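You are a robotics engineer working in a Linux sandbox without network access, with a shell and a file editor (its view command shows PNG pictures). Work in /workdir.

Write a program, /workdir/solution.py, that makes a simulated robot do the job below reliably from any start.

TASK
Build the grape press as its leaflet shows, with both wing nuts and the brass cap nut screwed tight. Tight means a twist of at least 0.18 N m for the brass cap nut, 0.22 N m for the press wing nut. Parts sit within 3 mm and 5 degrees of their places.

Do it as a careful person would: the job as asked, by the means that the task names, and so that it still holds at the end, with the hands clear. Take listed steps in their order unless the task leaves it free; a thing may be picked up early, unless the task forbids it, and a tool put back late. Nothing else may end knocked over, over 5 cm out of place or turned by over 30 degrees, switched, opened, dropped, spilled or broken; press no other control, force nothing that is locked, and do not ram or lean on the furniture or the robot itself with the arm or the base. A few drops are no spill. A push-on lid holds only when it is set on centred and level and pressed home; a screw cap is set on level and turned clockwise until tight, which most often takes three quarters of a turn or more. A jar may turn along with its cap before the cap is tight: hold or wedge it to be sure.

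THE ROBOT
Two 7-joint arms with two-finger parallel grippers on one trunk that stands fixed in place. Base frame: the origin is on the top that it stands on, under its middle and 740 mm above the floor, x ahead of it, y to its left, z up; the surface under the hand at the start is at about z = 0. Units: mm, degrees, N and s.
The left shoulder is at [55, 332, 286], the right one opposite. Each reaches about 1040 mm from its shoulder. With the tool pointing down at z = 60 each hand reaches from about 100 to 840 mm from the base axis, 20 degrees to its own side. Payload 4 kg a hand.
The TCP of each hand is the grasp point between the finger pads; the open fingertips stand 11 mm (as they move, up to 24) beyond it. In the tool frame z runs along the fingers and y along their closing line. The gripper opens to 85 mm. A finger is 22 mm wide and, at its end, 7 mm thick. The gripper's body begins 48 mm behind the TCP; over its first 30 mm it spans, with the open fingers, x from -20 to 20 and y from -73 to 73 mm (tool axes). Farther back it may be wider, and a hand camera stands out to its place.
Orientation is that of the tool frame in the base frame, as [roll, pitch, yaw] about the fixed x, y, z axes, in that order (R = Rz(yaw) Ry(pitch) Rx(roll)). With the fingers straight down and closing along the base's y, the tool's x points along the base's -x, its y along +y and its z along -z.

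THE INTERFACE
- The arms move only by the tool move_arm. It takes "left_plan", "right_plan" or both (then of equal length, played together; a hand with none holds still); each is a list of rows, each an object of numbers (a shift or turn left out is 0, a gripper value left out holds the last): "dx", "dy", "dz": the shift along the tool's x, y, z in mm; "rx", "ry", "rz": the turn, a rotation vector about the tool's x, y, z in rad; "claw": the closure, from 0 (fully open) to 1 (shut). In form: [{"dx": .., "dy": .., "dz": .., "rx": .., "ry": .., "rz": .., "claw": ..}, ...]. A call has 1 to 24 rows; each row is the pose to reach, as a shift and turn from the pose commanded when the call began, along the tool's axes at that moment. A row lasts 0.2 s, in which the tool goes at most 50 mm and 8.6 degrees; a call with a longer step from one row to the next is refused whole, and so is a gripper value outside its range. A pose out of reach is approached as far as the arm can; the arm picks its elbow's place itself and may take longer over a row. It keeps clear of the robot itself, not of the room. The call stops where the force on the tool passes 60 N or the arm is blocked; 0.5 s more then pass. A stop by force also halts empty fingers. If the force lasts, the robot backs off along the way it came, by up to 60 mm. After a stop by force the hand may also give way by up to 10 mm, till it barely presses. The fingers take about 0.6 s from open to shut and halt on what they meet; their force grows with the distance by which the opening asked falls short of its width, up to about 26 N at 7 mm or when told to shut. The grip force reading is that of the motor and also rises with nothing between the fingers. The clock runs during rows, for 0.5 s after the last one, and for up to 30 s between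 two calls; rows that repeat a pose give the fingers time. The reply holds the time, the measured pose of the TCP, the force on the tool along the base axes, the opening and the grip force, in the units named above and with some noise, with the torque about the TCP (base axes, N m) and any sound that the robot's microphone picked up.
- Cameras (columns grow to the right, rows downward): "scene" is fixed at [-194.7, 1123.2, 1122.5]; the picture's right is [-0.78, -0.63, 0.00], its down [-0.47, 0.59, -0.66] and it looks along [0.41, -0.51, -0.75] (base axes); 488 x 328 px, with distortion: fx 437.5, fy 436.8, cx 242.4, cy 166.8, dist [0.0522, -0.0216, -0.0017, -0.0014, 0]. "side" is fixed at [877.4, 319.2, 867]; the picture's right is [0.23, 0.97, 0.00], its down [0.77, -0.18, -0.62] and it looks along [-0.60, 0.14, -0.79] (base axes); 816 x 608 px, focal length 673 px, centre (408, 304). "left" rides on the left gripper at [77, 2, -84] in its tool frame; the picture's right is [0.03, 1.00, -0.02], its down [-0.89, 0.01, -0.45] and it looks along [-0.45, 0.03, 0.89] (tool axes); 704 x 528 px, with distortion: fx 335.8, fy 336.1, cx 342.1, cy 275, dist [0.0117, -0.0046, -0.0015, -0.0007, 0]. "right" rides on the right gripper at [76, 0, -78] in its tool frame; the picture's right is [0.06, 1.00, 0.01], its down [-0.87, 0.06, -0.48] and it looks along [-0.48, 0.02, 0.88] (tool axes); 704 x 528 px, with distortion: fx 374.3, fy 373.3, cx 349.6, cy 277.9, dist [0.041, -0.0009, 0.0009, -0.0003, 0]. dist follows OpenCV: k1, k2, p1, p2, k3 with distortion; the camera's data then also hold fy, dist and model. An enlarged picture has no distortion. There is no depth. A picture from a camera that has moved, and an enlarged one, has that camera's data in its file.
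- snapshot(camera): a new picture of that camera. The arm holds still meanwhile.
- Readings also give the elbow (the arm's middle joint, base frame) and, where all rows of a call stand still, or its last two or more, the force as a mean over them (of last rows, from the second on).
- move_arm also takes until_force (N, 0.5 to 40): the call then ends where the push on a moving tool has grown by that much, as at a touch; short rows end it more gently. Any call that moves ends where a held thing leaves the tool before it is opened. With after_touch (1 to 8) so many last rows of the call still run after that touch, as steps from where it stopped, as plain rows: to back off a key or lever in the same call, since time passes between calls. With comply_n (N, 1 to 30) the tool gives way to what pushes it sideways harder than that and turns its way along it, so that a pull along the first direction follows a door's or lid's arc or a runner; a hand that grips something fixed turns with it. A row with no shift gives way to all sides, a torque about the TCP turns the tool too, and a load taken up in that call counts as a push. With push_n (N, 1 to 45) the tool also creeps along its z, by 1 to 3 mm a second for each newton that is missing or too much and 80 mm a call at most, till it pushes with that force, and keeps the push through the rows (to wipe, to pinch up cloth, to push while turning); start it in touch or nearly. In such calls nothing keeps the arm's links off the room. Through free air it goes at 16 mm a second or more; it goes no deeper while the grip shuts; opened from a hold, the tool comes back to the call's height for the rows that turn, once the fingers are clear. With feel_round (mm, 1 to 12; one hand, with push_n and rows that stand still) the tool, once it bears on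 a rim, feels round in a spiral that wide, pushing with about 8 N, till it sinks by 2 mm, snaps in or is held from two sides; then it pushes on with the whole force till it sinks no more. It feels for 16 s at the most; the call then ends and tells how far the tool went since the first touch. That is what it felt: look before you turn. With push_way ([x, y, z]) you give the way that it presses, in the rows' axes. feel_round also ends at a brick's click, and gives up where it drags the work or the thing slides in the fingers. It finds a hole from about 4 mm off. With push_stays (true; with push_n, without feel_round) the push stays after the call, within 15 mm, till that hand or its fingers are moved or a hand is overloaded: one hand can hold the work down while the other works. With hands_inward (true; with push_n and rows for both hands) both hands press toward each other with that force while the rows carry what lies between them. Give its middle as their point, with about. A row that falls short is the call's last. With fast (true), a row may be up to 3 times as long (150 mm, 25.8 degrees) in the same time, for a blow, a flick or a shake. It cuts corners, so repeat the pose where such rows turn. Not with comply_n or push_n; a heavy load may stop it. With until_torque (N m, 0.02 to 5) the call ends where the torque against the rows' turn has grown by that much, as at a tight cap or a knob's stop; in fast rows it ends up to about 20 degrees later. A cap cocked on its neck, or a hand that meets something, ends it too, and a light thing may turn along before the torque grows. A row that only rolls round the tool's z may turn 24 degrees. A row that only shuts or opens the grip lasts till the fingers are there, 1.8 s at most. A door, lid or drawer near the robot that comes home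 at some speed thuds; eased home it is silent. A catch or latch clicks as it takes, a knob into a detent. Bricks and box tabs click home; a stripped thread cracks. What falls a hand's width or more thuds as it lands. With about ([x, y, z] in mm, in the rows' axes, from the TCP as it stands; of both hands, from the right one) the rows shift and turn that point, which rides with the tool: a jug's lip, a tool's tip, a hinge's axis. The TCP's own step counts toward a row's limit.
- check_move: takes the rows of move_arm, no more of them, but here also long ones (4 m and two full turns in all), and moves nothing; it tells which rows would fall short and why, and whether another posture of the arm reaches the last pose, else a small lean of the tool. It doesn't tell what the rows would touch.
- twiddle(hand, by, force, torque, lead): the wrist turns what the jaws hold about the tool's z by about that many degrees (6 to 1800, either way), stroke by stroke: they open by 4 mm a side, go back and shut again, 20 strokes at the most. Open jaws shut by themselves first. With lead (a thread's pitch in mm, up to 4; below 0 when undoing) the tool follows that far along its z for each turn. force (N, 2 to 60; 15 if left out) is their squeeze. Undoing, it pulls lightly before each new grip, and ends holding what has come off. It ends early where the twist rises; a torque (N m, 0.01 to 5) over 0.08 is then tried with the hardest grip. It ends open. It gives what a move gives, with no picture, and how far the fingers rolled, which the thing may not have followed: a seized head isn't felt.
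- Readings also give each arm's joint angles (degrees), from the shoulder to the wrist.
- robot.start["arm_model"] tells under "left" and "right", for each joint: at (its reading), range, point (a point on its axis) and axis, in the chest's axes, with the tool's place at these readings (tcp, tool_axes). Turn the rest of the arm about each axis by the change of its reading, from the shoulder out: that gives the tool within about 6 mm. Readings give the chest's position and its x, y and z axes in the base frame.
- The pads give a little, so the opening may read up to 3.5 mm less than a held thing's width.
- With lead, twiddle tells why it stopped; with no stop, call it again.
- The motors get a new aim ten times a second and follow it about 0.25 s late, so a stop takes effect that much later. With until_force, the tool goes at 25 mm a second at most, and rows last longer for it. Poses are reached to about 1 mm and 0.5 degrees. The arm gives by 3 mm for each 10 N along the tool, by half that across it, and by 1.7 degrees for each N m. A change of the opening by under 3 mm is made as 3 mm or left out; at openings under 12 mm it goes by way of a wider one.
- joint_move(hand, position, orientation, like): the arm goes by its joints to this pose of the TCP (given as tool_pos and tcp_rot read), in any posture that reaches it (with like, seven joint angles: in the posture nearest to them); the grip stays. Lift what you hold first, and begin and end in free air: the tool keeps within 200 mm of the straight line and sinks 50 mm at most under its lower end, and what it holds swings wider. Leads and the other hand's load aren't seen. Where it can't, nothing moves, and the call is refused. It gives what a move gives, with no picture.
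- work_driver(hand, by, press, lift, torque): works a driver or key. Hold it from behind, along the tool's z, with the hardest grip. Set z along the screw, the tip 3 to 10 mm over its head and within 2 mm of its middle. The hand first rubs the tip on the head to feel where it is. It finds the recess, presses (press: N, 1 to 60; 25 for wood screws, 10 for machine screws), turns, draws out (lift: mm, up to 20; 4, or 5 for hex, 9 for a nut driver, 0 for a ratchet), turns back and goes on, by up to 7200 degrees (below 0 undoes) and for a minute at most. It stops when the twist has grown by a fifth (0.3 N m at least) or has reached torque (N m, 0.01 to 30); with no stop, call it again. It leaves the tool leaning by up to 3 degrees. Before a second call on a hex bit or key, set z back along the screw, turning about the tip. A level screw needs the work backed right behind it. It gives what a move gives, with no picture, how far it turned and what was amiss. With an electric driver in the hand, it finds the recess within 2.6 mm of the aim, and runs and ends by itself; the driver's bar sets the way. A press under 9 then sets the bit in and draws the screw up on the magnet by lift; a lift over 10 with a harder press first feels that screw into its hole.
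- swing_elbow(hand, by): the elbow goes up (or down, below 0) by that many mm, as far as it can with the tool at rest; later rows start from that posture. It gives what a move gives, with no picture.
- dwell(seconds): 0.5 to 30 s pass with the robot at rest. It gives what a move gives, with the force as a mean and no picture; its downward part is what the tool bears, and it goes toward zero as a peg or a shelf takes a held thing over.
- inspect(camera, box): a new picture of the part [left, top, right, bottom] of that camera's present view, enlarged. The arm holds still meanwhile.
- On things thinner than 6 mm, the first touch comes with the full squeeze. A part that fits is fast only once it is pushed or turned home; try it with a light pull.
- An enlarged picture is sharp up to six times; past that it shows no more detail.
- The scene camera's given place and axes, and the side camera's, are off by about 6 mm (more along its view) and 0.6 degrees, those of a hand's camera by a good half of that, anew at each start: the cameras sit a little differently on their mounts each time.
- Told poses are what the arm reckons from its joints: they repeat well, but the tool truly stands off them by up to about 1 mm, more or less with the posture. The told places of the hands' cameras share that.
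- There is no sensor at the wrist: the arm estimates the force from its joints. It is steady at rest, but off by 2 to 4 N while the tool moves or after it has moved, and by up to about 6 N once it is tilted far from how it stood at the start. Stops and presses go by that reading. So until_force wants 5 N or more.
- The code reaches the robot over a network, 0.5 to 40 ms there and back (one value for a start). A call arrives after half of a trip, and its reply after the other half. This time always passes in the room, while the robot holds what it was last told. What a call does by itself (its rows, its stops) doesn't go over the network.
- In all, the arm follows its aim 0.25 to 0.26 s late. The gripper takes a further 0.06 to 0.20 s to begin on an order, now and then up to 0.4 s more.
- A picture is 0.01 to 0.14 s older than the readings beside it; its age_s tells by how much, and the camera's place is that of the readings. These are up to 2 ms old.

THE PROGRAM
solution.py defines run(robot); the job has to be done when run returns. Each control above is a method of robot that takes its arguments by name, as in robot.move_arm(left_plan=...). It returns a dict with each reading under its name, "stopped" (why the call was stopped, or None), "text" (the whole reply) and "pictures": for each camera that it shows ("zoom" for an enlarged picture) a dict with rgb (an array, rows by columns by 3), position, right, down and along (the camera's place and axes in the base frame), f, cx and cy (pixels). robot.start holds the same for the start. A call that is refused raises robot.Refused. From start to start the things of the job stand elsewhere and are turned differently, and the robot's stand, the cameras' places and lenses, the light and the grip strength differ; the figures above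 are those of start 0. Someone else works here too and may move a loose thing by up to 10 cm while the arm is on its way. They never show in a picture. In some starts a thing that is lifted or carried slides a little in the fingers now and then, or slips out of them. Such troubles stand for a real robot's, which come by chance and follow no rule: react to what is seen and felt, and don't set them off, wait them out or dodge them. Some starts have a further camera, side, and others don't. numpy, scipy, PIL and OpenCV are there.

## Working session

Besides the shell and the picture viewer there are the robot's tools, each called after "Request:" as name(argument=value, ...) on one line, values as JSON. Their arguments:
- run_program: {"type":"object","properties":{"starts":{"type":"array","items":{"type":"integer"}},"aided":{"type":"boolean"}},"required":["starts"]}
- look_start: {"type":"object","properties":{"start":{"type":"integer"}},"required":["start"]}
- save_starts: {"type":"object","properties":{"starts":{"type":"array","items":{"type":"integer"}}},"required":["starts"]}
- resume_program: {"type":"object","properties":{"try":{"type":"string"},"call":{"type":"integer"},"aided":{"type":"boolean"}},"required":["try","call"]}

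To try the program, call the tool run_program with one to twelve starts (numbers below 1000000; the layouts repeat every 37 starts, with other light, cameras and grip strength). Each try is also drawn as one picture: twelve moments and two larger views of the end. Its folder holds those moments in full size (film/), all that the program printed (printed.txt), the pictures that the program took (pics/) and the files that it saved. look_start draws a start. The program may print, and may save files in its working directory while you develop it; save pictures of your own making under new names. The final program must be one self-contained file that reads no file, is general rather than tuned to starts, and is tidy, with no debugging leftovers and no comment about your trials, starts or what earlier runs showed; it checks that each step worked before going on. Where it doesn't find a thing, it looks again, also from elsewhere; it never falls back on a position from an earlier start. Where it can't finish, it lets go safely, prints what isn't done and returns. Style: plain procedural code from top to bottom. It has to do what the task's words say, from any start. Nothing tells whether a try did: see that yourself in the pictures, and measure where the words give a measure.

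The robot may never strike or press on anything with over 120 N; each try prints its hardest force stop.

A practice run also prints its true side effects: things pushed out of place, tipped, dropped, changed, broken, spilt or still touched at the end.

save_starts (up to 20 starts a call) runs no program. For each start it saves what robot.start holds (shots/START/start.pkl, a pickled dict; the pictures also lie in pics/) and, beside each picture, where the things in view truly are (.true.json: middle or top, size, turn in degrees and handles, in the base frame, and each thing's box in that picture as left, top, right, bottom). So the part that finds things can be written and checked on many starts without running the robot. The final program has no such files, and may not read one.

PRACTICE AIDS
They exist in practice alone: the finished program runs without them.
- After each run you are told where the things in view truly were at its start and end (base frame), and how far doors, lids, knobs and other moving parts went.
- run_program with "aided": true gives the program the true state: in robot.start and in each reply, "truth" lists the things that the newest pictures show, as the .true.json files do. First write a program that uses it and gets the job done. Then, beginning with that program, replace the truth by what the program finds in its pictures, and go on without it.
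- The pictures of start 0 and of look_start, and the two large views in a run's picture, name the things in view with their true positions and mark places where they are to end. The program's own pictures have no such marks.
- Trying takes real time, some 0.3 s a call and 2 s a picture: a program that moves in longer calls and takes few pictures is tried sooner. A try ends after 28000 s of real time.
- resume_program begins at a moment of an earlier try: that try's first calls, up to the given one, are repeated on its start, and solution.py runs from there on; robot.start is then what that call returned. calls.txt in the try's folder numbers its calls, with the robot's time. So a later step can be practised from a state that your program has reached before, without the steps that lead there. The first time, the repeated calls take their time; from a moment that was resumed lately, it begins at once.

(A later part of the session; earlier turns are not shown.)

```bash
cd /workdir && cat src/a_geom.py src/b_shapes.py src/c_parts.py src/d_arms.py
```

```text
"""Builds the grape press: strainer, ten staves, hoop, crossbar, washers, wing nuts, handle, cap nut.

Things are found and measured by fitting edge models to the pictures of the hand cameras.
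Poses are 4 x 4 matrices in the base frame; lengths are in mm and angles in degrees.
"""
import contextlib
import functools
import itertools
from types import SimpleNamespace as Record

import cv2
import numpy as np
from numpy.linalg import inv, norm
from scipy import fft
from scipy.optimize import least_squares
from scipy.spatial import ConvexHull
from scipy.spatial.transform import Rotation


# ---------------------------------------------------------------- poses

def shift(x=0.0, y=0.0, z=0.0):
    pose = np.eye(4)
    pose[:3, 3] = x, y, z
    return pose


def turn(x=0.0, y=0.0, z=0.0):
    """The turn by a rotation vector."""
    pose = np.eye(4)
    pose[:3, :3] = cv2.Rodrigues(np.radians(np.array([x, y, z], float)))[0]
    return pose


def apply(pose, points):
    return np.asarray(points, float) @ pose[:3, :3].T + pose[:3, 3]


def turn_of(pose):
    return Rotation.from_matrix(pose[:3, :3]).as_rotvec(degrees=True)


def yaw_of(pose):
    return np.degrees(np.arctan2(pose[1, 0], pose[0, 0]))


def lean_of(pose):
    return np.degrees(np.arccos(np.clip(pose[2, 2], -1, 1)))


def is_near(a, b, distance, angle):
    return norm((a - b)[:3, 3]) < distance and norm(turn_of(inv(a) @ b)) < angle


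def wrap(angle, period=360):
    return (angle + period / 2) % period - period / 2


def swing(a, b):
    """The smallest turn that takes direction a to direction b, as a rotation vector."""
    axis = np.cross(a, b)
    return axis / max(norm(axis), 1e-9) * np.degrees(np.arctan2(norm(axis), np.dot(a, b)))


def nudged(pose, step):
    """The pose, shifted and turned along its own axes."""
    return pose @ shift(*step[:3]) @ turn(*step[3:6])


# ---------------------------------------------------------------- shapes

def block(corners, pose=np.eye(4)):
    """A convex solid: its face planes and its edges."""
    corners = apply(pose, corners)
    hull = ConvexHull(corners)
    edges = []
    for face, others in enumerate(hull.neighbors):
        for other in others[others > face]:
            if hull.equations[face, :3] @ hull.equations[other, :3] < 0.99:
                edges.append(corners[np.intersect1d(hull.simplices[face], hull.simplices[other])])
    return Record(planes=np.unique(hull.equations.round(5), axis=0), edges=edges, profile=None)


def loft(*levels, pose=np.eye(4)):
    """A convex solid through the rectangles (x0, x1, y0, y1, z)."""
    return block([(x, y, z) for x0, x1, y0, y1, z in levels for x in (x0, x1) for y in (y0, y1)], pose)


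def box(x0, x1, y0, y1, z0, z1, pose=np.eye(4)):
    return loft((x0, x1, y0, y1, z0), (x0, x1, y0, y1, z1), pose=pose)


def lathe(*profile, x=0.0, y=0.0, smooth=()):
    """An upright solid of revolution through the points (radius, z); the smooth ones show no edge."""
    return Record(profile=np.array(profile, float), centre=np.array([x, y, 0.0]), smooth=smooth)


def shape(solids, spacing):
    """Solids with points along their edges, and the edges' directions there."""
    points, ways = [], []
    for solid in solids:
        if solid.profile is None:
            for a, b in solid.edges:
                count = int(norm(b - a) / spacing + 0.5)
                points += [a + (b - a) * (i + 0.5) / count for i in range(count)]
                ways += [(b - a) / norm(b - a)] * count
            continue
        for index, (radius, z) in enumerate(solid.profile):
            if radius > 0 and index not in solid.smooth:
                for a in np.linspace(0, 2 * np.pi, max(int(2 * np.pi * radius / spacing), min(int(5 * radius), 24)), False):
                    points.append(solid.centre + (radius * np.cos(a), radius * np.sin(a), z))
                    ways.append((-np.sin(a), np.cos(a), 0))
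    points = np.array(points)
    return Record(solids=solids, spacing=spacing, points=points, ways=np.array(ways),
                  footprint=ConvexHull(points[:, :2]).equations,
                  bounds=box(*np.array([points.min(0) - 1, points.max(0) + 1]).T.ravel()))


def outline(form, eye):
    """The edge points of a shape and the points on the contours of its round solids, seen from eye."""
    points, ways = [form.points], [form.ways]
    for solid in form.solids:
        if solid.profile is None:
            continue
        x, y, z = eye - solid.centre
        for (r0, z0), (r1, z1) in zip(solid.profile, solid.profile[1:]):
            count = int(abs(z1 - z0) / form.spacing + 0.5)
            cosine = (r0 + (r1 - r0) * (z - z0) / (z1 - z0)) / (np.hypot(x, y) + 1e-9) if count else 1
            if abs(cosine) < 1:
                for a in np.arctan2(y, x) + np.arccos(cosine) * np.array([-1, 1]):
                    low, high = (solid.centre + (r * np.cos(a), r * np.sin(a), h) for r, h in ((r0, z0), (r1, z1)))
                    points.append(low + np.outer((np.arange(count) + 0.5) / count, high - low))
                    ways.append(np.tile((high - low) / norm(high - low), (count, 1)))
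    return np.vstack(points), np.vstack(ways)


def hides(solid, points, eye):
    """Which of the points lie behind the solid, seen from eye."""
    ray = eye - points
    length = norm(ray, axis=1, keepdims=True)
    ray = ray / length
    with np.errstate(all="ignore"):
        if solid.profile is None:
            rate = ray @ solid.planes[:, :3].T + 1e-12
            meet = -(points @ solid.planes[:, :3].T + solid.planes[:, 3] + 0.05) / rate
            enter = np.where(rate < 0, meet, 0).max(1)
            return enter < np.where(rate > 0, meet, length).min(1)
        x, y, z = (points - solid.centre).T[:, :, None]
        u, v, w = ray.T[:, :, None]
        (r0, z0), (dr, dz) = solid.profile[:-1].T, np.diff(solid.profile, axis=0).T
        dz = np.where(dz == 0, 1e-3, dz)
        radius, growth = r0 + dr * (z - z0) / dz, dr * w / dz
        a, b, c = u * u + v * v - growth ** 2, x * u + y * v - radius * growth, x * x + y * y - radius ** 2
        hidden = np.zeros(len(points), bool)
        for sign in (-1, 1):
            meet = (-b + sign * np.sqrt(b * b - a * c)) / a
            share = (z + meet * w - z0) / dz
            hidden |= ((meet > 0.3) & (meet < length) & (share >= 0) & (share <= 1)).any(1)
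        return hidden


def hidden_by(bodies, points, eye):
    """Which of the points lie behind one of the bodies, each a shape with its pose and size."""
    hidden = np.zeros(len(points), bool)
    for form, placing in bodies:
        back = inv(placing)
        local, local_eye = apply(back, points), apply(back, eye)
        open_ = np.flatnonzero(~hidden & hides(form.bounds, local, local_eye))
        for solid in form.solids:
            if len(open_):
                behind = hides(solid, local[open_], local_eye)
                hidden[open_[behind]] = True
                open_ = open_[~behind]
    return hidden



# ---------------------------------------------------------------- the parts, at their nominal size

POST = 102
SLOT_RADIUS = 58.1
FLOOR = 30
STUD_PITCH, SPINDLE_PITCH = 1.5, 1.0


def base_shape():
    solids = [lathe((0, 27), (87, 27), (87, 42), (84, 42), (84, FLOOR), (0, FLOOR))]
    for slot in range(10):
        at = turn(z=36 * slot)
        solids += [loft((63.5, 67.5, -20.6, 20.6, FLOOR), (63.5, 67.5, -20.6, 20.6, 47), (65.5, 67.5, -20.6, 20.6, 50), pose=at),
                   loft((49.8, 52.7, -11, 11, FLOOR), (49.8, 52.7, -11, 11, 47), (49.8, 50.7, -11, 11, 50), pose=at),
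                   block([(x, side * y, z) for x, y in ((54.7, 2.56), (64.7, 5.7)) for side in (-1, 1) for z in (FLOOR, 50)],
                         at @ turn(z=18))]
    for side in (-1, 1):
        solids += [lathe((8, 42), (8, 158.8), (6.8, 160), (4.8, 160), (4.8, 193.3), (4, 195), (0, 195), x=side * POST),
                   box(side * 86, side * 115, -13.5, 13.5, 25, 42)]
    return shape(solids, 4)


def rack_shape():
    solids = [box(-60, 60, -105, 105, 0, 9.5)]
    for row in range(-2, 3):
        solids += [box(-55, 55, side * 6, side * 12.6, 9.5, 31.5, shift(y=42 * row)) for side in (-1, 1)]
        solids += [box(x0, x1, -6, 6, 9.5, 31.5, shift(y=42 * row)) for x0, x1 in ((-55, -48.8), (-17.3, 17.3), (48.8, 55))]
    return shape(solids, 4)


def stave_solid(pose=np.eye(4)):
    return loft((-11.5, 11.5, -2.6, 2.6, 0), (-13.9, 13.9, -4.9, 4.9, 4.3), (-13.9, 13.9, -4.9, 4.9, 95.7),
                (-11.5, 11.5, -2.6, 2.6, 100), pose=pose)


def hoop_shape():
    return shape([lathe((69.5, 0), (68.2, 15), (53, 15), (53, 13), (65.2, 13), (68.5, 0)),
                  box(-12, 12, 58.3, 62.7, 15, 32.4), box(-12, 12, -62.7, -58.3, 15, 32.4)], 3)


def crossbar_shape():
    return shape([lathe((47, 0), (47, 4.5), (8, 14), (8, 41), (18, 41), (18, 65), (17, 66), (8, 66), (8, 78), (0, 78)),
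                  box(-118, 118, -13, 13, 44, 60),
                  loft((-4.5, 4.5, -4.5, 4.5, 78), (-4.5, 4.5, -4.5, 4.5, 89.3), (-2.6, 2.6, -2.6, 2.6, 92)),
                  lathe((2.8, 92), (2.8, 100), (2, 101), (0, 101)),
                  lathe((5.85, 60.1), (0, 60.1), x=POST), lathe((5.85, 60.1), (0, 60.1), x=-POST)], 3)


def handle_shape():
    solids = []
    for side in (-1, 1):
        solids += [box(side * 5.3, side * 44, -8.7, 8.7, 0, 14), box(-5.3, 5.3, side * 5.3, side * 8.7, 0, 14),
                   lathe((11, 0), (11, 13), (10, 13.9), (0, 13.9), x=side * 50)]
    return shape(solids, 2)


def ring(radius, height):
    return lathe((5.4, 0), (radius, 0), (radius, height), (6.2, height), (5.4, height - 0.8), (5.4, 0), smooth=(5,))


def wing_nut_shape():
    wing = (8.5, 1.8), (18, 4.6), (24, 14), (22, 22.6), (15.2, 22.6), (8.5, 10.5)
    return shape([ring(11, 11)] + [block([(side * x, y, z) for x, z in wing for y in (-1.9, 1.9)]) for side in (-1, 1)], 1.5)


RACK_SEATS = [shift(33 * side, 42 * row, 10) for row in range(-2, 3) for side in (-1, 1)]
SHAPES = {
    "base": base_shape(),
    "rack": rack_shape(),
    "full rack": shape(rack_shape().solids + [stave_solid(seat) for seat in RACK_SEATS], 4),
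    "stave": shape([stave_solid()], 2),
    "strainer": shape([lathe((45, 0), (47.1, 2), (47.1, 3), (46.1, 4), (6.9, 4), (6.9, 22.9), (5.8, 24), (0, 24), smooth=(0,))], 3),
    "hoop": hoop_shape(),
    "crossbar": crossbar_shape(),
    "washer": shape([ring(12.5, 8)], 1.5),
    "wing nut": wing_nut_shape(),
    "handle": handle_shape(),
    "cap nut": shape([lathe((13, 0), (13, 13), (10.4, 15.7), (5.9, 18.1), (0, 19), smooth=(2, 3))], 1.5),
}


def grip(centre, width, room, yaws=(0, 180)):
    """A place to take a part: its width there, how far below it the fingertips may go, and the tool's yaws."""
    return Record(centre=np.array(centre, float), width=width, room=room, yaws=yaws)


def kind(radius, period, cell, sure, grips=(), lead=0, lookalike=0):
    """period: the turn that leaves it unchanged; cell: the grid to seek it on; sure: the score of a true sighting;
    lead: how far it slides to its seat; lookalike: the turn that leaves it almost unchanged."""
    return Record(radius=radius, period=period, cell=cell, sure=sure, grips=grips, lead=lead, lookalike=lookalike)


ANY_YAW = range(0, 360, 20)
PARTS = {
    "base": kind(115, 180, 3, 0.25, lookalike=36),
    "full rack": kind(120, 180, 2.5, 0.25),
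    "crossbar": kind(118, 180, 3, 0.3, [grip((0, 0, 56), 36, 14)], lead=35),
    "hoop": kind(70, 180, 2, 0.45, [grip((0, side * 60.5, 26), 5, 7) for side in (-1, 1)], lead=13, lookalike=12),
    "strainer": kind(47, 0, 2, 0.45, [grip((0, 0, 15), 14, 9, ANY_YAW)], lead=20),
    "handle": kind(61, 180, 2, 0.3, [grip((0, 0, 9), 17.4, 6.5)], lead=23),
    "wing nut": kind(24, 180, 1.2, 0.25, [grip((0, 0, 7), 22, 4.5), grip((0, 0, 15), 48, 12, (90, 270))], lead=11),
    "washer": kind(12.5, 0, 1.2, 0.4, [grip((0, 0, 6), 25, 4.2, ANY_YAW)], lead=19),
    "cap nut": kind(13, 0, 1.2, 0.4, [grip((0, 0, 8), 26, 5.5, ANY_YAW)], lead=9),
    "stave": kind(14, 180, 1.2, 0.22, [grip((0, 0, 86), 10, 14), grip((0, 0, 86), 28, 14, (90, 270))], lead=21),
}


# ---------------------------------------------------------------- the arms

SIDE = {"left": 1, "right": -1}
SHOULDER = {hand: np.array([60, 330 * side, 285.7]) for hand, side in SIDE.items()}
UPPER_ARM, FOREARM, WRIST_TO_TCP = 420.8, 314.4, 309.5
DOWN = turn(x=180)
TRAVEL_HEIGHT = 360
MAST_BEARING = -97
WRIST_SOLIDS = [box(-40, 40, -40, 40, -350, -100), box(38, 103, -20, 20, -125, -76), box(-62, -34, -25, 25, -124, -84),
                box(0, 79, -47, 47, -170, -138)]
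COLUMNS = shape([lathe(*[(57, z) for z in range(0, 750, 15)], x=60, y=330 * side) for side in SIDE.values()]
                + [lathe(*[(60, z) for z in range(0, 101, 20)])]
                + [lathe((28, z), (28, z + 15), x=10 - z / 4) for z in range(100, 700, 30)], 12)


def fingertip(width):
    """How far the fingertips stand beyond the TCP at an opening."""
    return np.sqrt(57 ** 2 - (width / 2 - 6) ** 2) - 33


@functools.cache
def fingers(width):
    """The shape of the palm and the fingers in the tool frame."""
    y, tip = width / 2, fingertip(width)
    solids = [box(-20, 20, -45, 45, -102, -48)]
    for side in (turn(), turn(z=180)):
        solids += [box(-11, 11, y, y + 7.5, tip - 38, tip, side), box(-8, 8, y + 7, y + 14.5, tip - 40, tip - 6, side),
                   loft((-14, 14, y + 1, y + 17, tip - 38), (-14, 14, y, y + 32, tip - 47), (-20, 20, y, 74, -62),
                        (-20, 20, y, 70, -98), pose=side)]
    return shape(solids, 20)


def opening(job, hand):
    return job.reading[hand + "_grip_width"]


def tool_pose(job, hand):
    pose = shift(*job.reading[hand + "_tool_pos"])
    pose[:3, :3] = Rotation.from_euler("xyz", job.reading[hand + "_tcp_rot"], degrees=True).as_matrix()
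    return pose


def posture(hand, pose):
    """The elbow's bend, the forearm's roll, the wrist's bend and the hand's roll at a tool pose."""
    x, y, z = apply(pose, (0, 0, -WRIST_TO_TCP)) - SHOULDER[hand]
    elbow = np.arccos(np.clip((x * x + y * y + z * z - UPPER_ARM ** 2 - FOREARM ** 2) / (2 * UPPER_ARM * FOREARM), -1, 1))
    slope = np.arctan2(np.hypot(x, y), z) + np.arctan2(UPPER_ARM * np.sin(elbow), FOREARM + UPPER_ARM * np.cos(elbow))
    axes = turn(y=-np.degrees(slope)) @ turn(z=-np.degrees(np.arctan2(y, x))) @ pose
    return np.degrees([elbow, np.arctan2(axes[1, 2], axes[0, 2]), np.arccos(axes[2, 2]), np.arctan2(-axes[2, 1], axes[2, 0])])


def leeway(hand, pose):
    """The angle that is left to the nearest joint limit; it is negative out of reach."""
    elbow, forearm, wrist, roll = posture(hand, pose)
    return min(elbow - 14, 142 - elbow, 100 - abs(forearm), wrist - 14, 114 - wrist, 158 - abs(roll))


def to_polar(hand, pose, roll=None):
    """A tool pose as bearing and distance from the shoulder, height, two leans and twist."""
    x, y = pose[:2, 3] - SHOULDER[hand][:2]
    bearing = np.degrees(np.arctan2(y, x))
    axes = turn(z=-bearing) @ pose
    lean = swing((0, 0, -1), axes[:3, 2])
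    roll = posture(hand, pose)[3] if roll is None else roll
    return np.array([bearing, np.hypot(x, y), pose[2, 3], *lean[:2], wrap(yaw_of(turn(*-lean) @ axes) + roll) - roll])


def from_polar(hand, polar):
    bearing, distance, height, lean_x, lean_y, twist = polar
    return shift(*SHOULDER[hand][:2]) @ turn(z=bearing) @ shift(distance, 0, height) @ turn(lean_x, lean_y) @ turn(z=twist) @ DOWN


def raised(hand, polar, height):
    """The polar pose lifted to a height: upright at the top, within reach and clear of the robot."""
    if polar[2] > height - 5:
        return polar
    share = np.clip((height - 150) / (TRAVEL_HEIGHT - 150), 0, 1)
    x, y = from_polar(hand, polar)[:2, 3] - SHOULDER[hand][:2]
    if y * SIDE[hand] < -150:
        x += share * max(0, 175 - x)
    distance = np.hypot(x, y)
    polar = np.array([np.degrees(np.arctan2(y, x)), distance + share * max(0, 200 - distance), height,
                      *polar[3:5] * (1 - share), np.clip(polar[5], -155 - 25 * (1 - share), 155 + 25 * (1 - share))])
    while polar[1] > 400 and (np.array([-1, 0, 1, 0]) * posture(hand, from_polar(hand, polar)) > [-16, 0, 113, 0]).any():
        polar[1] -= 5
    return polar


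def route(job, hand, goal):
    """The legs of the way to the goal, each a list of tool poses: up if need be, across, and down if need be."""
    start = to_polar(hand, tool_pose(job, hand), job.reading[hand + "_joint angles"][6] * SIDE[hand])
    end = to_polar(hand, goal)
    heights = np.linspace(150, TRAVEL_HEIGHT, 5)
    up, down = ([polar] + [raised(hand, polar, height) for height in heights] for polar in (start, end))
    middle = (up[-1] + down[-1]) / 2
    sweep = abs(up[-1][0] - down[-1][0])
    bulge = max(middle[1] * np.cos(np.radians(sweep / 2)), min(7 * sweep, 330)) - middle[1]
    across = [up[-1] + (down[-1] - up[-1]) * t + np.array([0, 4 * t * (1 - t) * bulge, 0, 0, 0, 0]) for t in np.linspace(0, 1, 13)]
    for polar in across[1:-1]:
        polar[1] = min(polar[1], 200 + 17 * max(0, polar[0] * SIDE[hand] - MAST_BEARING))
    return [paced([from_polar(hand, polar) for a, b in zip(leg, leg[1:]) for polar in np.linspace(a, b, int(norm(a - b)) + 2)])
            for leg in (up, across, down[::-1]) if norm(leg[0] - leg[-1]) > 0]


def line(start, goal):
    step = inv(start) @ goal
    return [nudged(start, np.r_[step[:3, 3], turn_of(step)] * t) for t in np.linspace(0, 1, 200)]


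def paced(path, stride=40):
    """A finely spaced path thinned out to one pose for each row."""
    steps = [inv(a) @ b for a, b in zip(path, path[1:])]
    done = np.cumsum([0] + [max(norm(step[:3, 3]) / stride, norm(turn_of(step)) / 6.5) + 1e-6 for step in steps])
    marks = np.linspace(0, done[-1], int(done[-1]) + 2)[1:]
    return [path[round(index)] for index in np.interp(marks, done, range(len(path)))]


def rows_from(origin, poses):
    steps = [inv(origin) @ pose for pose in poses]
    return [dict(zip(("dx", "dy", "dz", "rx", "ry", "rz"), np.r_[step[:3, 3], np.radians(turn_of(step))].round(5).tolist()))
            for step in steps]


def send(job, hand, rows, **options):
    """Plays the rows and tells whether they ran to their end."""
    job.reading = job.robot.move_arm(**{hand + "_plan": rows}, **options)
    return not job.reading["stopped"]


def follow(job, hand, poses, **options):
    """Goes through the poses, one for each row, and tells whether nothing stopped the tool or kept it from the last."""
    if not is_near(tool_pose(job, hand), poses[0], 49, 8.5):
        poses = paced(line(tool_pose(job, hand), poses[0])) + poses[1:]
    origins = [tool_pose(job, hand), *poses]
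    if not all(send(job, hand, rows_from(origins[first], poses[first:first + 24]), **options) for first in range(0, len(poses), 24)):
        return False
    return "out of reach" not in job.reading["text"] or is_near(tool_pose(job, hand), poses[-1], 2, 1.5)


def straighten(job, hand):
    """Brings the elbow back over the line from the shoulder to the wrist, once it has drifted far from there."""
    if abs(job.reading[hand + "_joint angles"][2]) < 65:
        return
    x, y, _ = apply(tool_pose(job, hand), (0, 0, -WRIST_TO_TCP)) - SHOULDER[hand]
    elbow, _, wrist, roll = posture(hand, tool_pose(job, hand)).tolist()
    with contextlib.suppress(job.robot.Refused):
        job.reading = job.robot.joint_move(
            hand=hand, position=job.reading[hand + "_tool_pos"], orientation=job.reading[hand + "_tcp_rot"],
            like=[-SIDE[hand] * float(np.degrees(np.arctan2(y, x))), 20, 0, elbow, 0, wrist, SIDE[hand] * roll])


def travel(job, hand, goal):
    """Goes up, across and down to the goal, and tells whether the tool got there."""
    for _ in range(2):
        for leg in route(job, hand, goal):
            if tool_pose(job, hand)[2, 3] > TRAVEL_HEIGHT - 40:
                straighten(job, hand)
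            if not follow(job, hand, leg):
                break
        else:
            return True
        if job.reading["stopped"]:
            break
    return False


def move(job, hand, goal, stride=40, **options):
    return follow(job, hand, paced(line(tool_pose(job, hand), goal), stride), **options)


def set_opening(job, hand, width):
    send(job, hand, [{"claw": float(np.clip(1 - width / 85, 0, 1))}])


def park(job, hand):
    rest = from_polar(hand, (72 * SIDE[hand], 350, 400, 0, 0, 0))
    if norm((tool_pose(job, hand) - rest)[:3, 3]) > 30:
        travel(job, hand, rest)


def visit(job, hand, goal):
    """Takes one hand to the goal, with the other one out of its way."""
    park(job, "left" if hand == "right" else "right")
    job.hand = hand
    return travel(job, hand, goal)
```

```bash
cd /workdir && cat src/e_vision.py src/f_survey.py
```

```text
# ---------------------------------------------------------------- pictures

def camera_pose(shot):
    pose = shift(*shot["position"])
    pose[:3, :3] = Rotation.from_matrix(np.transpose([shot["right"], shot["down"], shot["along"]])).as_matrix()
    return pose


def project(picture, points):
    local = apply(inv(picture.pose), points)
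    return picture.centre + picture.focal * local[..., :2] / np.maximum(local[..., 2:], 1)


def inside(picture, pixels, margin):
    return ((pixels > margin) & (pixels < np.array(picture.image.shape[1::-1]) - 1 - margin)).all(-1)


def plan_view(picture, image, corner, cell, counts):
    """An image of the picture's size laid onto the level plane through corner, and where it covers it."""
    lens = np.array([[picture.focal, 0, picture.centre[0]], [0, picture.focal, picture.centre[1]], [0, 0, 1]])
    mapping = lens @ (inv(picture.pose) @ shift(*corner))[:3, [0, 1, 3]] @ np.diag([cell, cell, 1])
    flags = cv2.INTER_LINEAR | cv2.WARP_INVERSE_MAP
    covered = cv2.warpPerspective(np.ones(image.shape[:2], np.uint8), mapping, counts, flags=flags)
    return (cv2.warpPerspective(image, mapping, counts, flags=flags, borderMode=cv2.BORDER_REPLICATE),
            cv2.erode(covered, np.ones((3, 3))))


def edge_field(image):
    """For each pixel, the squared colour gradient as a complex number with twice the gradient's angle."""
    gradient = cv2.Sobel(image, -1, 1, 0, scale=1 / 8) + 1j * cv2.Sobel(image, -1, 0, 1, scale=1 / 8)
    return np.einsum("ijk,ijk->ij", gradient, gradient)


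def sized(job, pose):
    return pose @ np.diag([job.size, job.size, job.size, 1])


def scan(job, picture, name, guess, reach, yaws, cell, count):
    """The poses at the height of the guess, and within reach of it, where the picture has most of a part's edges."""
    form = SHAPES[name]
    rest = sized(job, shift(*-guess[:3, 3]) @ guess)
    points, ways = apply(rest, form.points), form.ways @ guess[:3, :3].T
    eyes = [apply(turn(z=angle), (170, 0, 500)) for angle in range(10, 360, 60)]
    weights = sum(~hidden_by([(form, rest)], points, eye) for eye in eyes) * (abs(ways[:, 2]) < 0.35)
    radius = norm(points[:, :2], axis=1).max() + 2 * cell
    side = fft.next_fast_len(int(2 * (reach + radius) / cell) + 1)
    corner = guess[:3, 3] - (side // 2 * cell, side // 2 * cell, 0)
    image = cv2.GaussianBlur(picture.image, (0, 0), 0.5 * cell * picture.focal / norm((picture.pose - guess)[:3, 3]))
    levels, left = [], weights.copy()
    while len(levels) < 4 and left.sum() > 0.1 * weights.sum():
        near = abs(points[:, 2] - np.unique(points[:, 2].round())[:, None]) < 1.5 * cell
        chosen = near[np.argmax(near @ left)] & (left > 0)
        view, covered = plan_view(picture, image, corner + (0, 0, points[chosen, 2].mean()), cell, (side, side))
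        field = edge_field(view)
        strength = abs(field)
        field *= covered / (strength + cv2.blur(strength, (7, 7)) + 1e-4)
        levels.append((chosen, fft.fft2(field)))
        left[chosen] = 0
    best, best_yaw = np.zeros((2, side, side), np.float32)
    for yaw in yaws:
        spin = np.exp(1j * np.radians(yaw))
        total = 0
        for chosen, spectrum in levels:
            places = points[chosen] @ (1, 1j, 0) * spin / cell
            template = np.zeros((side, side), np.complex64)
            np.add.at(template, (places.imag.round().astype(int), places.real.round().astype(int)),
                      -weights[chosen] * (ways[chosen] @ (1, 1j, 0) * spin) ** 2)
            total = total + spectrum * fft.fft2(template).conj()
        match = fft.ifft2(total).real
        best_yaw[match > best] = yaw
        best = np.maximum(best, match)
    rows, columns = np.nonzero((best == cv2.dilate(best, np.ones((7, 7)))) & (best > 0))
    peaks = [(row, column) for row, column in zip(rows, columns) if max(abs(row - side // 2), abs(column - side // 2)) * cell <= reach]
    return [shift(*corner + (column * cell, row * cell, 0)) @ turn(z=best_yaw[row, column]) @ shift(*-guess[:3, 3]) @ guess
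            for row, column in sorted(peaks, key=lambda peak: -best[peak])[:count]]


def edges_across(picture, pixels, normals, reach):
    """The places and the weights of the picture's edges along each normal."""
    steps = np.arange(-reach - 1, reach + 2)
    spots = pixels[:, None] + steps[:, None] * normals[:, None]
    tangents = normals[:, None, ::-1] * (-1, 1)
    samples = sum(cv2.remap(picture.edges, np.float32(spots + along * tangents), None, cv2.INTER_LINEAR) for along in (-2, 0, 2)) / 3
    doubled = (normals @ (1, 1j))[:, None] ** 2
    across = np.maximum(samples[..., 0] * doubled.real + samples[..., 1] * doubled.imag, 0)
    before, here, after = np.sqrt([across[:, :-2], across[:, 1:-1], across[:, 2:]])
    peak = (here > before) & (here >= after)
    return (steps[1:-1] + peak * 0.5 * (before - after) / np.minimum(before - 2 * here + after, -1e-9),
            peak * (across / (samples[..., 2] + picture.grain))[:, 1:-1] ** 2)


def fit(job, picture, name, guess, spread, slack, screens=()):
    """Fits a part's edges to the picture's: its pose, how well its edges match and what share of them is in view.

    spread: how far the pose may be from the guess along and about its axes; slack: how far the edges may be;
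    screens: the bodies that may hide it."""
    form, eye = SHAPES[name], picture.pose[:3, 3]
    stiffness = np.diag(1 / np.square(np.maximum(spread, 1e-3)))
    pixels_per_mm = picture.focal / norm(eye - guess[:3, 3])
    finest = max(1.0, 0.25 * pixels_per_mm)
    pose, moved = guess, np.zeros(6)
    for stage, blur in enumerate([*np.geomspace(max(slack * pixels_per_mm, finest), finest, 6), finest]):
        placing = sized(job, pose)
        if stage in (0, 4):
            points, ways = outline(form, apply(inv(placing), eye))
            places = apply(placing, points)
            shown = ~hidden_by([(form, placing)], places, eye)
            seen = shown & inside(picture, project(picture, places), 4)
            seen[seen] = ~hidden_by([picture.fingers, *screens], places[seen], eye)
            points, ways = points[seen], ways[seen]
            if len(points) < 12:
                return Record(pose=guess, score=0.0, share=0.0)
        pixels = project(picture, apply(placing, points))
        tangents = (project(picture, apply(placing, points + ways / 10)) - pixels) * 10
        lengths = norm(tangents, axis=1) + 1e-12
        normals = tangents[:, ::-1] * (-1, 1) / lengths[:, None]
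        worth = np.minimum(lengths / pixels_per_mm, 1)
        offsets, weights = edges_across(picture, pixels, normals, int(3 * blur) + 1)
        slopes = np.transpose([((project(picture, apply(sized(job, nudged(pose, step)), points)) - pixels) * normals).sum(1)
                               for step in np.eye(6) / 100]) * 100
        step = np.zeros(6)
        for _ in range(5):
            pull = weights * np.exp(-0.5 * ((offsets - (slopes @ step)[:, None]) / blur) ** 2)
            trust = 0.3 * worth / (pull.sum(1) + 0.3) / blur ** 2
            step = np.linalg.solve(slopes.T @ (slopes * (trust * pull.sum(1))[:, None]) + stiffness,
                                   slopes.T @ (trust * (pull * offsets).sum(1)) - stiffness @ moved)
        pose, moved = nudged(pose, step), moved + step
    facing = worth * (0.05 + (np.array([(np.cos(a), np.sin(a)) for a in np.arange(8) * np.pi / 8]) @ normals.T) ** 4)
    return Record(pose=pose, score=(facing @ pull.max(1) / facing.sum(1)).min(), share=seen.sum() / shown.sum())


def best_of(sightings):
    return max(sightings, key=lambda sighting: sighting.score)


def fit_round(job, picture, name, guess, spread, screens=()):
    """The best of the fits that begin all round a guess, as a single one may settle on the wrong edges."""
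    steps = [side * step for step in np.diag(spread) for side in (-1, 1) if step.max() >= 1]
    return best_of([fit(job, picture, name, guess, spread, slack, screens) for slack in (0.8, 2)]
                   + [fit(job, picture, name, nudged(guess, step), spread, 1, screens) for step in steps])


def locate(job, picture, name, guess, reach, turning, spread, count=3, screens=()):
    """Sightings of a part that is shifted and turned from the guess by up to so much, the best first."""
    part = PARTS[name]
    cell = part.cell if reach > 40 else part.cell / 2
    pitch = np.degrees(2.5 * cell / part.radius)
    steps = int(min(turning, part.period / 2) / pitch + 0.5)
    poses = scan(job, picture, name, guess, reach, np.arange(-steps, steps + 1) * pitch, cell, count)
    sightings = [fit(job, picture, name, pose, spread, cell, screens) for pose in poses or [guess]]
    sightings.sort(key=lambda sighting: -sighting.score)
    if part.lookalike and turning > part.lookalike and sightings[0].score > part.sure / 2:
        turned = [fit(job, picture, name, sightings[0].pose @ turn(z=yaw), spread, cell, screens)
                  for yaw in range(0, part.period, part.lookalike)]
        sightings[0] = best_of(turned)
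    return sightings


def take_picture(job, hand, frame):
    shot = job.robot.inspect(camera=hand, box=[int(edge) for edge in frame])["pictures"]["zoom"]
    image = cv2.GaussianBlur(np.log(np.float32(shot["rgb"]) + 20), (0, 0), 0.8)
    field = edge_field(image)
    tool = camera_pose(shot) @ inv(job.cameras[hand].told)
    return Record(tool=tool, pose=tool @ job.cameras[hand].mount, focal=shot["f"], centre=np.array([shot["cx"], shot["cy"]]),
                  image=image, edges=np.dstack([field.real, field.imag, abs(field)]), grain=4 * np.median(abs(field)) + 2e-5,
                  fingers=(fingers(round(opening(job, hand))), tool))


def seen_at(job, hand, tool, points):
    """Where points show in a hand camera's whole view, as shares of its width and height."""
    camera = job.cameras[hand]
    return project(Record(pose=tool @ camera.mount, focal=camera.focal, centre=camera.centre), points) / camera.frame


def look(job, hand, point, radius):
    """An enlarged picture of what lies within a radius of a point."""
    camera, tool = job.cameras[hand], tool_pose(job, hand)
    depth = apply(inv(tool @ camera.mount), point)[2]
    half = np.clip(camera.focal * radius / max(depth, 1) / camera.frame[1], 1 / 12, 1 / 2)
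    middle = np.clip(seen_at(job, hand, tool, point), half, 1 - half)
    return take_picture(job, hand, np.r_[(middle - half) * camera.frame, (middle + half) * camera.frame])


# ---------------------------------------------------------------- finding things

class Stuck(Exception):
    """The job can't go on."""


LOOSE_PARTS = {"full rack": 1, "crossbar": 1, "hoop": 1, "strainer": 1, "handle": 1, "wing nut": 2, "washer": 2, "cap nut": 1}
ON_TABLE = (5, 5, 0.7, 0.1, 0.1, 10)
IN_RACK = (3, 3, 0.7, 1.5, 1.5, 8)
MAP_CELL, MAP_SIDE = 3, 400


def placed_on(job, pose, seat):
    """The pose of a seat that is given at nominal size in the frame of another pose."""
    return sized(job, pose) @ seat @ inv(sized(job, np.eye(4)))


def bodies(job, but=()):
    return [(SHAPES[thing.name], sized(job, thing.pose)) for thing in job.things if not any(thing is other for other in but)]


def apart(a, b):
    return norm(a[:2, 3] - b[:2, 3])


def off_robot(hand, tool):
    """Whether a pose high over the table keeps the hand and the wrist well away from the robot's columns."""
    return all(norm(point[:2] - SHOULDER[hand][:2]) > 190 and (point[0] > 200 or point[1] * SIDE[hand] > 450 and point[0] > -100)
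               for point in apply(tool, [(0, 0, 0), (0, 0, -WRIST_TO_TCP)]))


def spots_round(centre, radius, spacing):
    steps = np.arange(-radius, radius + 1, spacing)
    return np.array([centre + (x, y, 0) for x in steps for y in steps if np.hypot(x, y) <= radius and centre[0] + x > -110])


def sweep(job, centre, radius):
    """Yields pictures, from places not used before, that together show the table round a point."""
    spots = spots_round(centre, radius, radius / 10)
    views = []
    for view in itertools.product(SIDE, range(-75, 111, 15), (300, 420, 540), range(-150, 151, 60)):
        hand, bearing, distance, twist = view
        tool = from_polar(hand, (bearing * SIDE[hand], distance, 400, 0, 0, twist))
        if off_robot(hand, tool) and view not in job.views_used[-30:]:
            views.append((view, tool, (abs(seen_at(job, hand, tool, spots) - (0.5, 0.31)) < (0.42, 0.23)).all(1)))
    wanted = 2 - norm(spots - centre, axis=1) / radius
    while True:
        view, tool, shown = max(views, key=lambda entry: wanted @ entry[2] * (1 if entry[0][0] == job.hand else 0.6))
        if wanted @ shown < 4:
            return
        wanted[shown] = 0
        job.views_used.append(view)
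        visit(job, view[0], tool)
        width, height = job.cameras[view[0]].frame
        for left in (0, 0.375 * width):
            yield take_picture(job, view[0], (left, 0, left + 0.625 * width, 0.625 * height))


def aim_of(picture, height):
    """The pose on a level plane that the middle of a picture shows."""
    ray = picture.pose[:3, :3] @ (*(np.array(picture.image.shape[1::-1]) / 2 - picture.centre) / picture.focal, 1)
    return shift(*picture.pose[:3, 3] + ray * (height - picture.pose[2, 3]) / ray[2])


def views_of(job, hands, point, count):
    """Hands and tool poses that show a point: the steepest view first, then each as unlike the others as can be."""
    options = []
    leans = [np.eye(4)] + [turn(22 * np.cos(a), 22 * np.sin(a)) for a in np.arange(8) * np.pi / 4]
    for hand, lean, yaw, aside in itertools.product(hands, leans, range(0, 360, 40), (-0.45, 0, 0.45)):
        mount = job.cameras[hand].mount
        for depth in range(330, 750, 50):
            tool = shift(*point) @ lean @ turn(z=yaw) @ DOWN @ shift(*-apply(mount, depth * np.array([aside, -0.3, 1])))
            if tool[2, 3] > TRAVEL_HEIGHT and leeway(hand, tool) > 3 and off_robot(hand, tool):
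                eye = (tool @ mount)[:3, 3] - point
                options.append(Record(view=(hand, tool), effort=norm(eye[:2]) + depth + 600 + 150 * (hand != job.hand),
                                      traits=np.r_[tool[:2, 0], 3 * tool[:2, 2], eye[:2] / 250, 2 * aside]))
                break
    chosen = sorted(options, key=lambda option: option.effort)[:1]
    while 0 < len(chosen) < min(count, len(options)):
        chosen.append(max(options, key=lambda option: min(norm(option.traits - other.traits) for other in chosen) / option.effort))
    return [option.view for option in chosen]


def find_base(job):
    """Finds the press's base roughly, starting where the scene camera points."""
    scene = camera_pose(job.robot.start["pictures"]["scene"])
    centre = scene[:3, 3] - scene[:3, 2] * scene[2, 3] / scene[2, 2]
    centre[:2] = np.clip(centre[:2], (200, -500), (450, 500))
    for picture in itertools.chain.from_iterable(sweep(job, centre, radius) for radius in (300, 400, 800)):
        for job.size in (0.95, 1.03):
            best = locate(job, picture, "base", aim_of(picture, 0), 330, 180, (20, 20, 25, 0.4, 0.4, 5), 2)[0]
            if best.score > PARTS["base"].sure and best.share > 0.6:
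                eye = picture.pose[:3, 3]
                stretch = eye[2] / (eye[2] - best.pose[2, 3])
                job.size *= stretch
                job.base.pose = shift(*eye + (best.pose[:3, 3] - eye) * stretch) @ turn(z=yaw_of(best.pose))
                return
    raise Stuck("the base was not found")


def adjust(job, sightings):
    """Finds the base's pose, the kit's size and the cameras' mounts that best explain the sightings; tells the misfit."""
    def unpack(values):
        mounts = {hand: nudged(job.cameras[hand].told, step) for hand, step in zip(SIDE, values[5:].reshape(2, 6))}
        return job.base.pose @ shift(*values[:3]) @ turn(z=values[3]), 1 + values[4] / 100, mounts

    def misfits(values):
        base, stretch, mounts = unpack(values)
        errors = [inv(tool) @ base @ inv(shift(*seen[:3, 3] * (stretch - 1)) @ seen) @ inv(mounts[hand]) for hand, tool, seen in sightings]
        return np.concatenate([np.r_[error[:3, 3] / 0.5, turn_of(error) / 0.07] for error in errors]
                              + [values[5:] / np.tile(np.repeat((6, 0.5), 3), 2)])

    solution = least_squares(misfits, np.zeros(17), loss="soft_l1")
    job.base.pose, stretch, mounts = unpack(solution.x)
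    job.size *= stretch
    for hand in SIDE:
        job.cameras[hand].mount = mounts[hand]
    return np.median(abs(solution.fun))


def calibrate(job):
    """Looks at the base from many sides to learn its pose, the kit's size and how the hand cameras truly sit."""
    middle = apply(job.base.pose, (0, 0, 75))
    pictures = []
    for hand in sorted(SIDE, key=lambda hand: hand != job.hand):
        for _, tool in sorted(views_of(job, [hand], middle, 7), key=lambda view: posture(*view)[3]):
            visit(job, hand, tool)
            pictures.append((hand, look(job, hand, middle, 150)))
    for heights in ((-15, 0, 15), (0,)):
        sightings = []
        for hand, picture in pictures:
            picture.pose = picture.tool @ job.cameras[hand].mount
            best = best_of(locate(job, picture, "base", shift(z=z) @ job.base.pose, 41, 3, (15, 15, 15, 1, 1, 3), 2)[0] for z in heights)
            if best.score > PARTS["base"].sure:
                sightings.append((hand, picture.tool, inv(picture.pose) @ best.pose))
        if len(sightings) < 5:
            return False
        misfit = adjust(job, sightings)
    return misfit < 2


def add_to_map(job, layers, picture):
    """Adds up, seen from above: the number of views, the rise from table to paper colour, and the sharp edges."""
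    corner, counts = job.base.pose[:3, 3] - np.array([1, 1, 0]) * MAP_SIDE * MAP_CELL / 2, (MAP_SIDE, MAP_SIDE)
    pale, covered = plan_view(picture, cv2.medianBlur(picture.image @ np.float32([-1, 0, 2]), 5), corner, MAP_CELL, counts)
    pale = cv2.morphologyEx(pale, cv2.MORPH_CLOSE, np.ones((5, 5)))
    rise = cv2.Sobel(pale, -1, 1, 0) + 1j * cv2.Sobel(pale, -1, 0, 1)
    sharp = abs(edge_field(cv2.morphologyEx(picture.image, cv2.MORPH_CLOSE, np.ones((9, 9))))) > 0.005
    sharp = plan_view(picture, cv2.dilate(np.uint8(sharp), np.ones((15, 15))), corner + (0, 0, 20), MAP_CELL, counts)[0]
    layers += covered * np.array([covered, rise / (abs(rise) + 2), sharp])


def read_map(job, layers):
    """Finds the leaflet by its lower edge, which faces the base, and the patches where other things lie."""
    views, half = layers[0].real, MAP_SIDE // 2
    across, along = np.meshgrid(*[(np.arange(MAP_SIDE) - half) * MAP_CELL] * 2)
    edges = []
    for yaw in range(0, 360, 2):
        rise = (layers[1] * np.exp(-1j * np.radians(yaw))).real / (views + 0.5)
        rise = cv2.warpAffine(rise, cv2.getRotationMatrix2D((half, half), yaw, 1), rise.shape)
        rise = cv2.blur(rise, (3, 400 // MAP_CELL)) * (across > 130) * (np.hypot(across, along) < 450)
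        edges.append((rise.max(), yaw, across.flat[rise.argmax()], along.flat[rise.argmax()]))
    _, yaw, x, y = max(edges)
    job.leaflet = shift(*job.base.pose[:3, 3]) @ turn(z=yaw) @ shift(x, y)
    busy = cv2.morphologyEx(np.uint8(layers[2].real > 0.55 * views), cv2.MORPH_CLOSE, np.ones((5, 5)))
    busy = cv2.morphologyEx(busy, cv2.MORPH_OPEN, cv2.getStructuringElement(cv2.MORPH_ELLIPSE, (21, 21)))[::3, ::3] > 0
    job.clutter = job.base.pose[:3, 3] + np.dstack([across, along, 0 * along])[::3, ::3][busy]


def is_on(job, thing, pose, margin):
    """Whether a pose lies within a margin of a thing's footprint."""
    return (SHAPES[thing.name].footprint @ (*apply(inv(sized(job, thing.pose)), pose[:3, 3])[:2], 1)).max() < margin


def is_taken(job, pose, things):
    """Whether a sighting falls on the leaflet, the robot or one of these things."""
    x, y, _ = apply(inv(job.leaflet), pose[:3, 3])
    return (0 < x < 400 and abs(y) < 190 or norm(COLUMNS.points[:, :2] - pose[:2, 3], axis=1).min() < 5
            or any(is_on(job, thing, pose, 8) for thing in things))


def sightings_in(job, picture, name):
    part = PARTS[name]
    found = locate(job, picture, name, aim_of(picture, job.base.pose[2, 3]), 330, 180, ON_TABLE, 6 if part.radius < 65 else 2)
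    return [sighting for sighting in found if sighting.score > part.sure and sighting.share > (0.95 if part.radius < 65 else 0.6)]


def survey(job):
    """Finds all the loose parts, and what else stands round the base."""
    layers = np.zeros((3, MAP_SIDE, MAP_SIDE), complex)
    sightings = {name: [] for name in LOOSE_PARTS}
    for radius in (480, 480, 560, 700):
        for picture in sweep(job, job.base.pose[:3, 3], radius):
            add_to_map(job, layers, picture)
            for name in LOOSE_PARTS:
                sightings[name] += sightings_in(job, picture, name)
        read_map(job, layers)
        job.things, missing = [job.base], []
        for name, count in LOOSE_PARTS.items():
            for sighting in sorted(sightings[name], key=lambda sighting: -sighting.score * sighting.share ** 0.3):
                if count and not is_taken(job, sighting.pose, job.things) and apart(sighting.pose, job.base.pose) < radius + 60:
                    job.things.append(Record(name=name, pose=sighting.pose, seat=None))
                    count -= 1
            missing += [name] * count
        if not missing:
            break
    else:
        raise Stuck("not found: " + ", ".join(missing))
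    for thing in job.things:
        if PARTS[thing.name].radius > 40:
            job.clutter = job.clutter[norm(job.clutter - thing.pose[:3, 3], axis=1) > PARTS[thing.name].radius + 25]


def find_staves(job):
    """Finds the rack and each stave on it. Wood on wood shows poorly, so several views have to agree."""
    rack = next(thing for thing in job.things if thing.name == "full rack")
    rack.name, best_score, pictures, guesses = "rack", 0, [], []
    for hand, tool in views_of(job, SIDE, apply(rack.pose, (0, 0, 70)), 6):
        visit(job, hand, tool)
        picture = look(job, hand, apply(rack.pose, (0, 0, 70)), 135)
        pictures.append(picture)
        best = locate(job, picture, "full rack", rack.pose, 100, 180, ON_TABLE)[0]
        if best.score > best_score:
            rack.pose, best_score = best.pose, best.score
        screens = bodies(job)
        found = [fit(job, picture, "stave", placed_on(job, rack.pose, seat), IN_RACK, 1.5, screens) for seat in RACK_SEATS]
        found += locate(job, picture, "stave", placed_on(job, rack.pose, shift(z=10)), 125, 12, IN_RACK, 25, screens)
        guesses += [sighting.pose for sighting in found if sighting.score > 0.2 and is_on(job, rack, sighting.pose, 3)]
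        if len(pictures) < 3:
            continue
        scores = [np.mean([fit(job, view, "stave", guess, (0.7, 0.7, 0.5, 0.3, 0.3, 2), 1, screens).score for view in pictures])
                  for guess in guesses]
        staves = []
        for index in np.argsort(scores)[::-1]:
            if scores[index] > PARTS["stave"].sure and not any(is_on(job, stave, guesses[index], 6) for stave in staves):
                staves.append(Record(name="stave", pose=guesses[index], seat=None, score=scores[index]))
        if len(staves) >= 10:
            print(np.round([stave.score for stave in staves], 2))
            job.things += staves[:10]
            return
    raise Stuck("not all staves were found")
```

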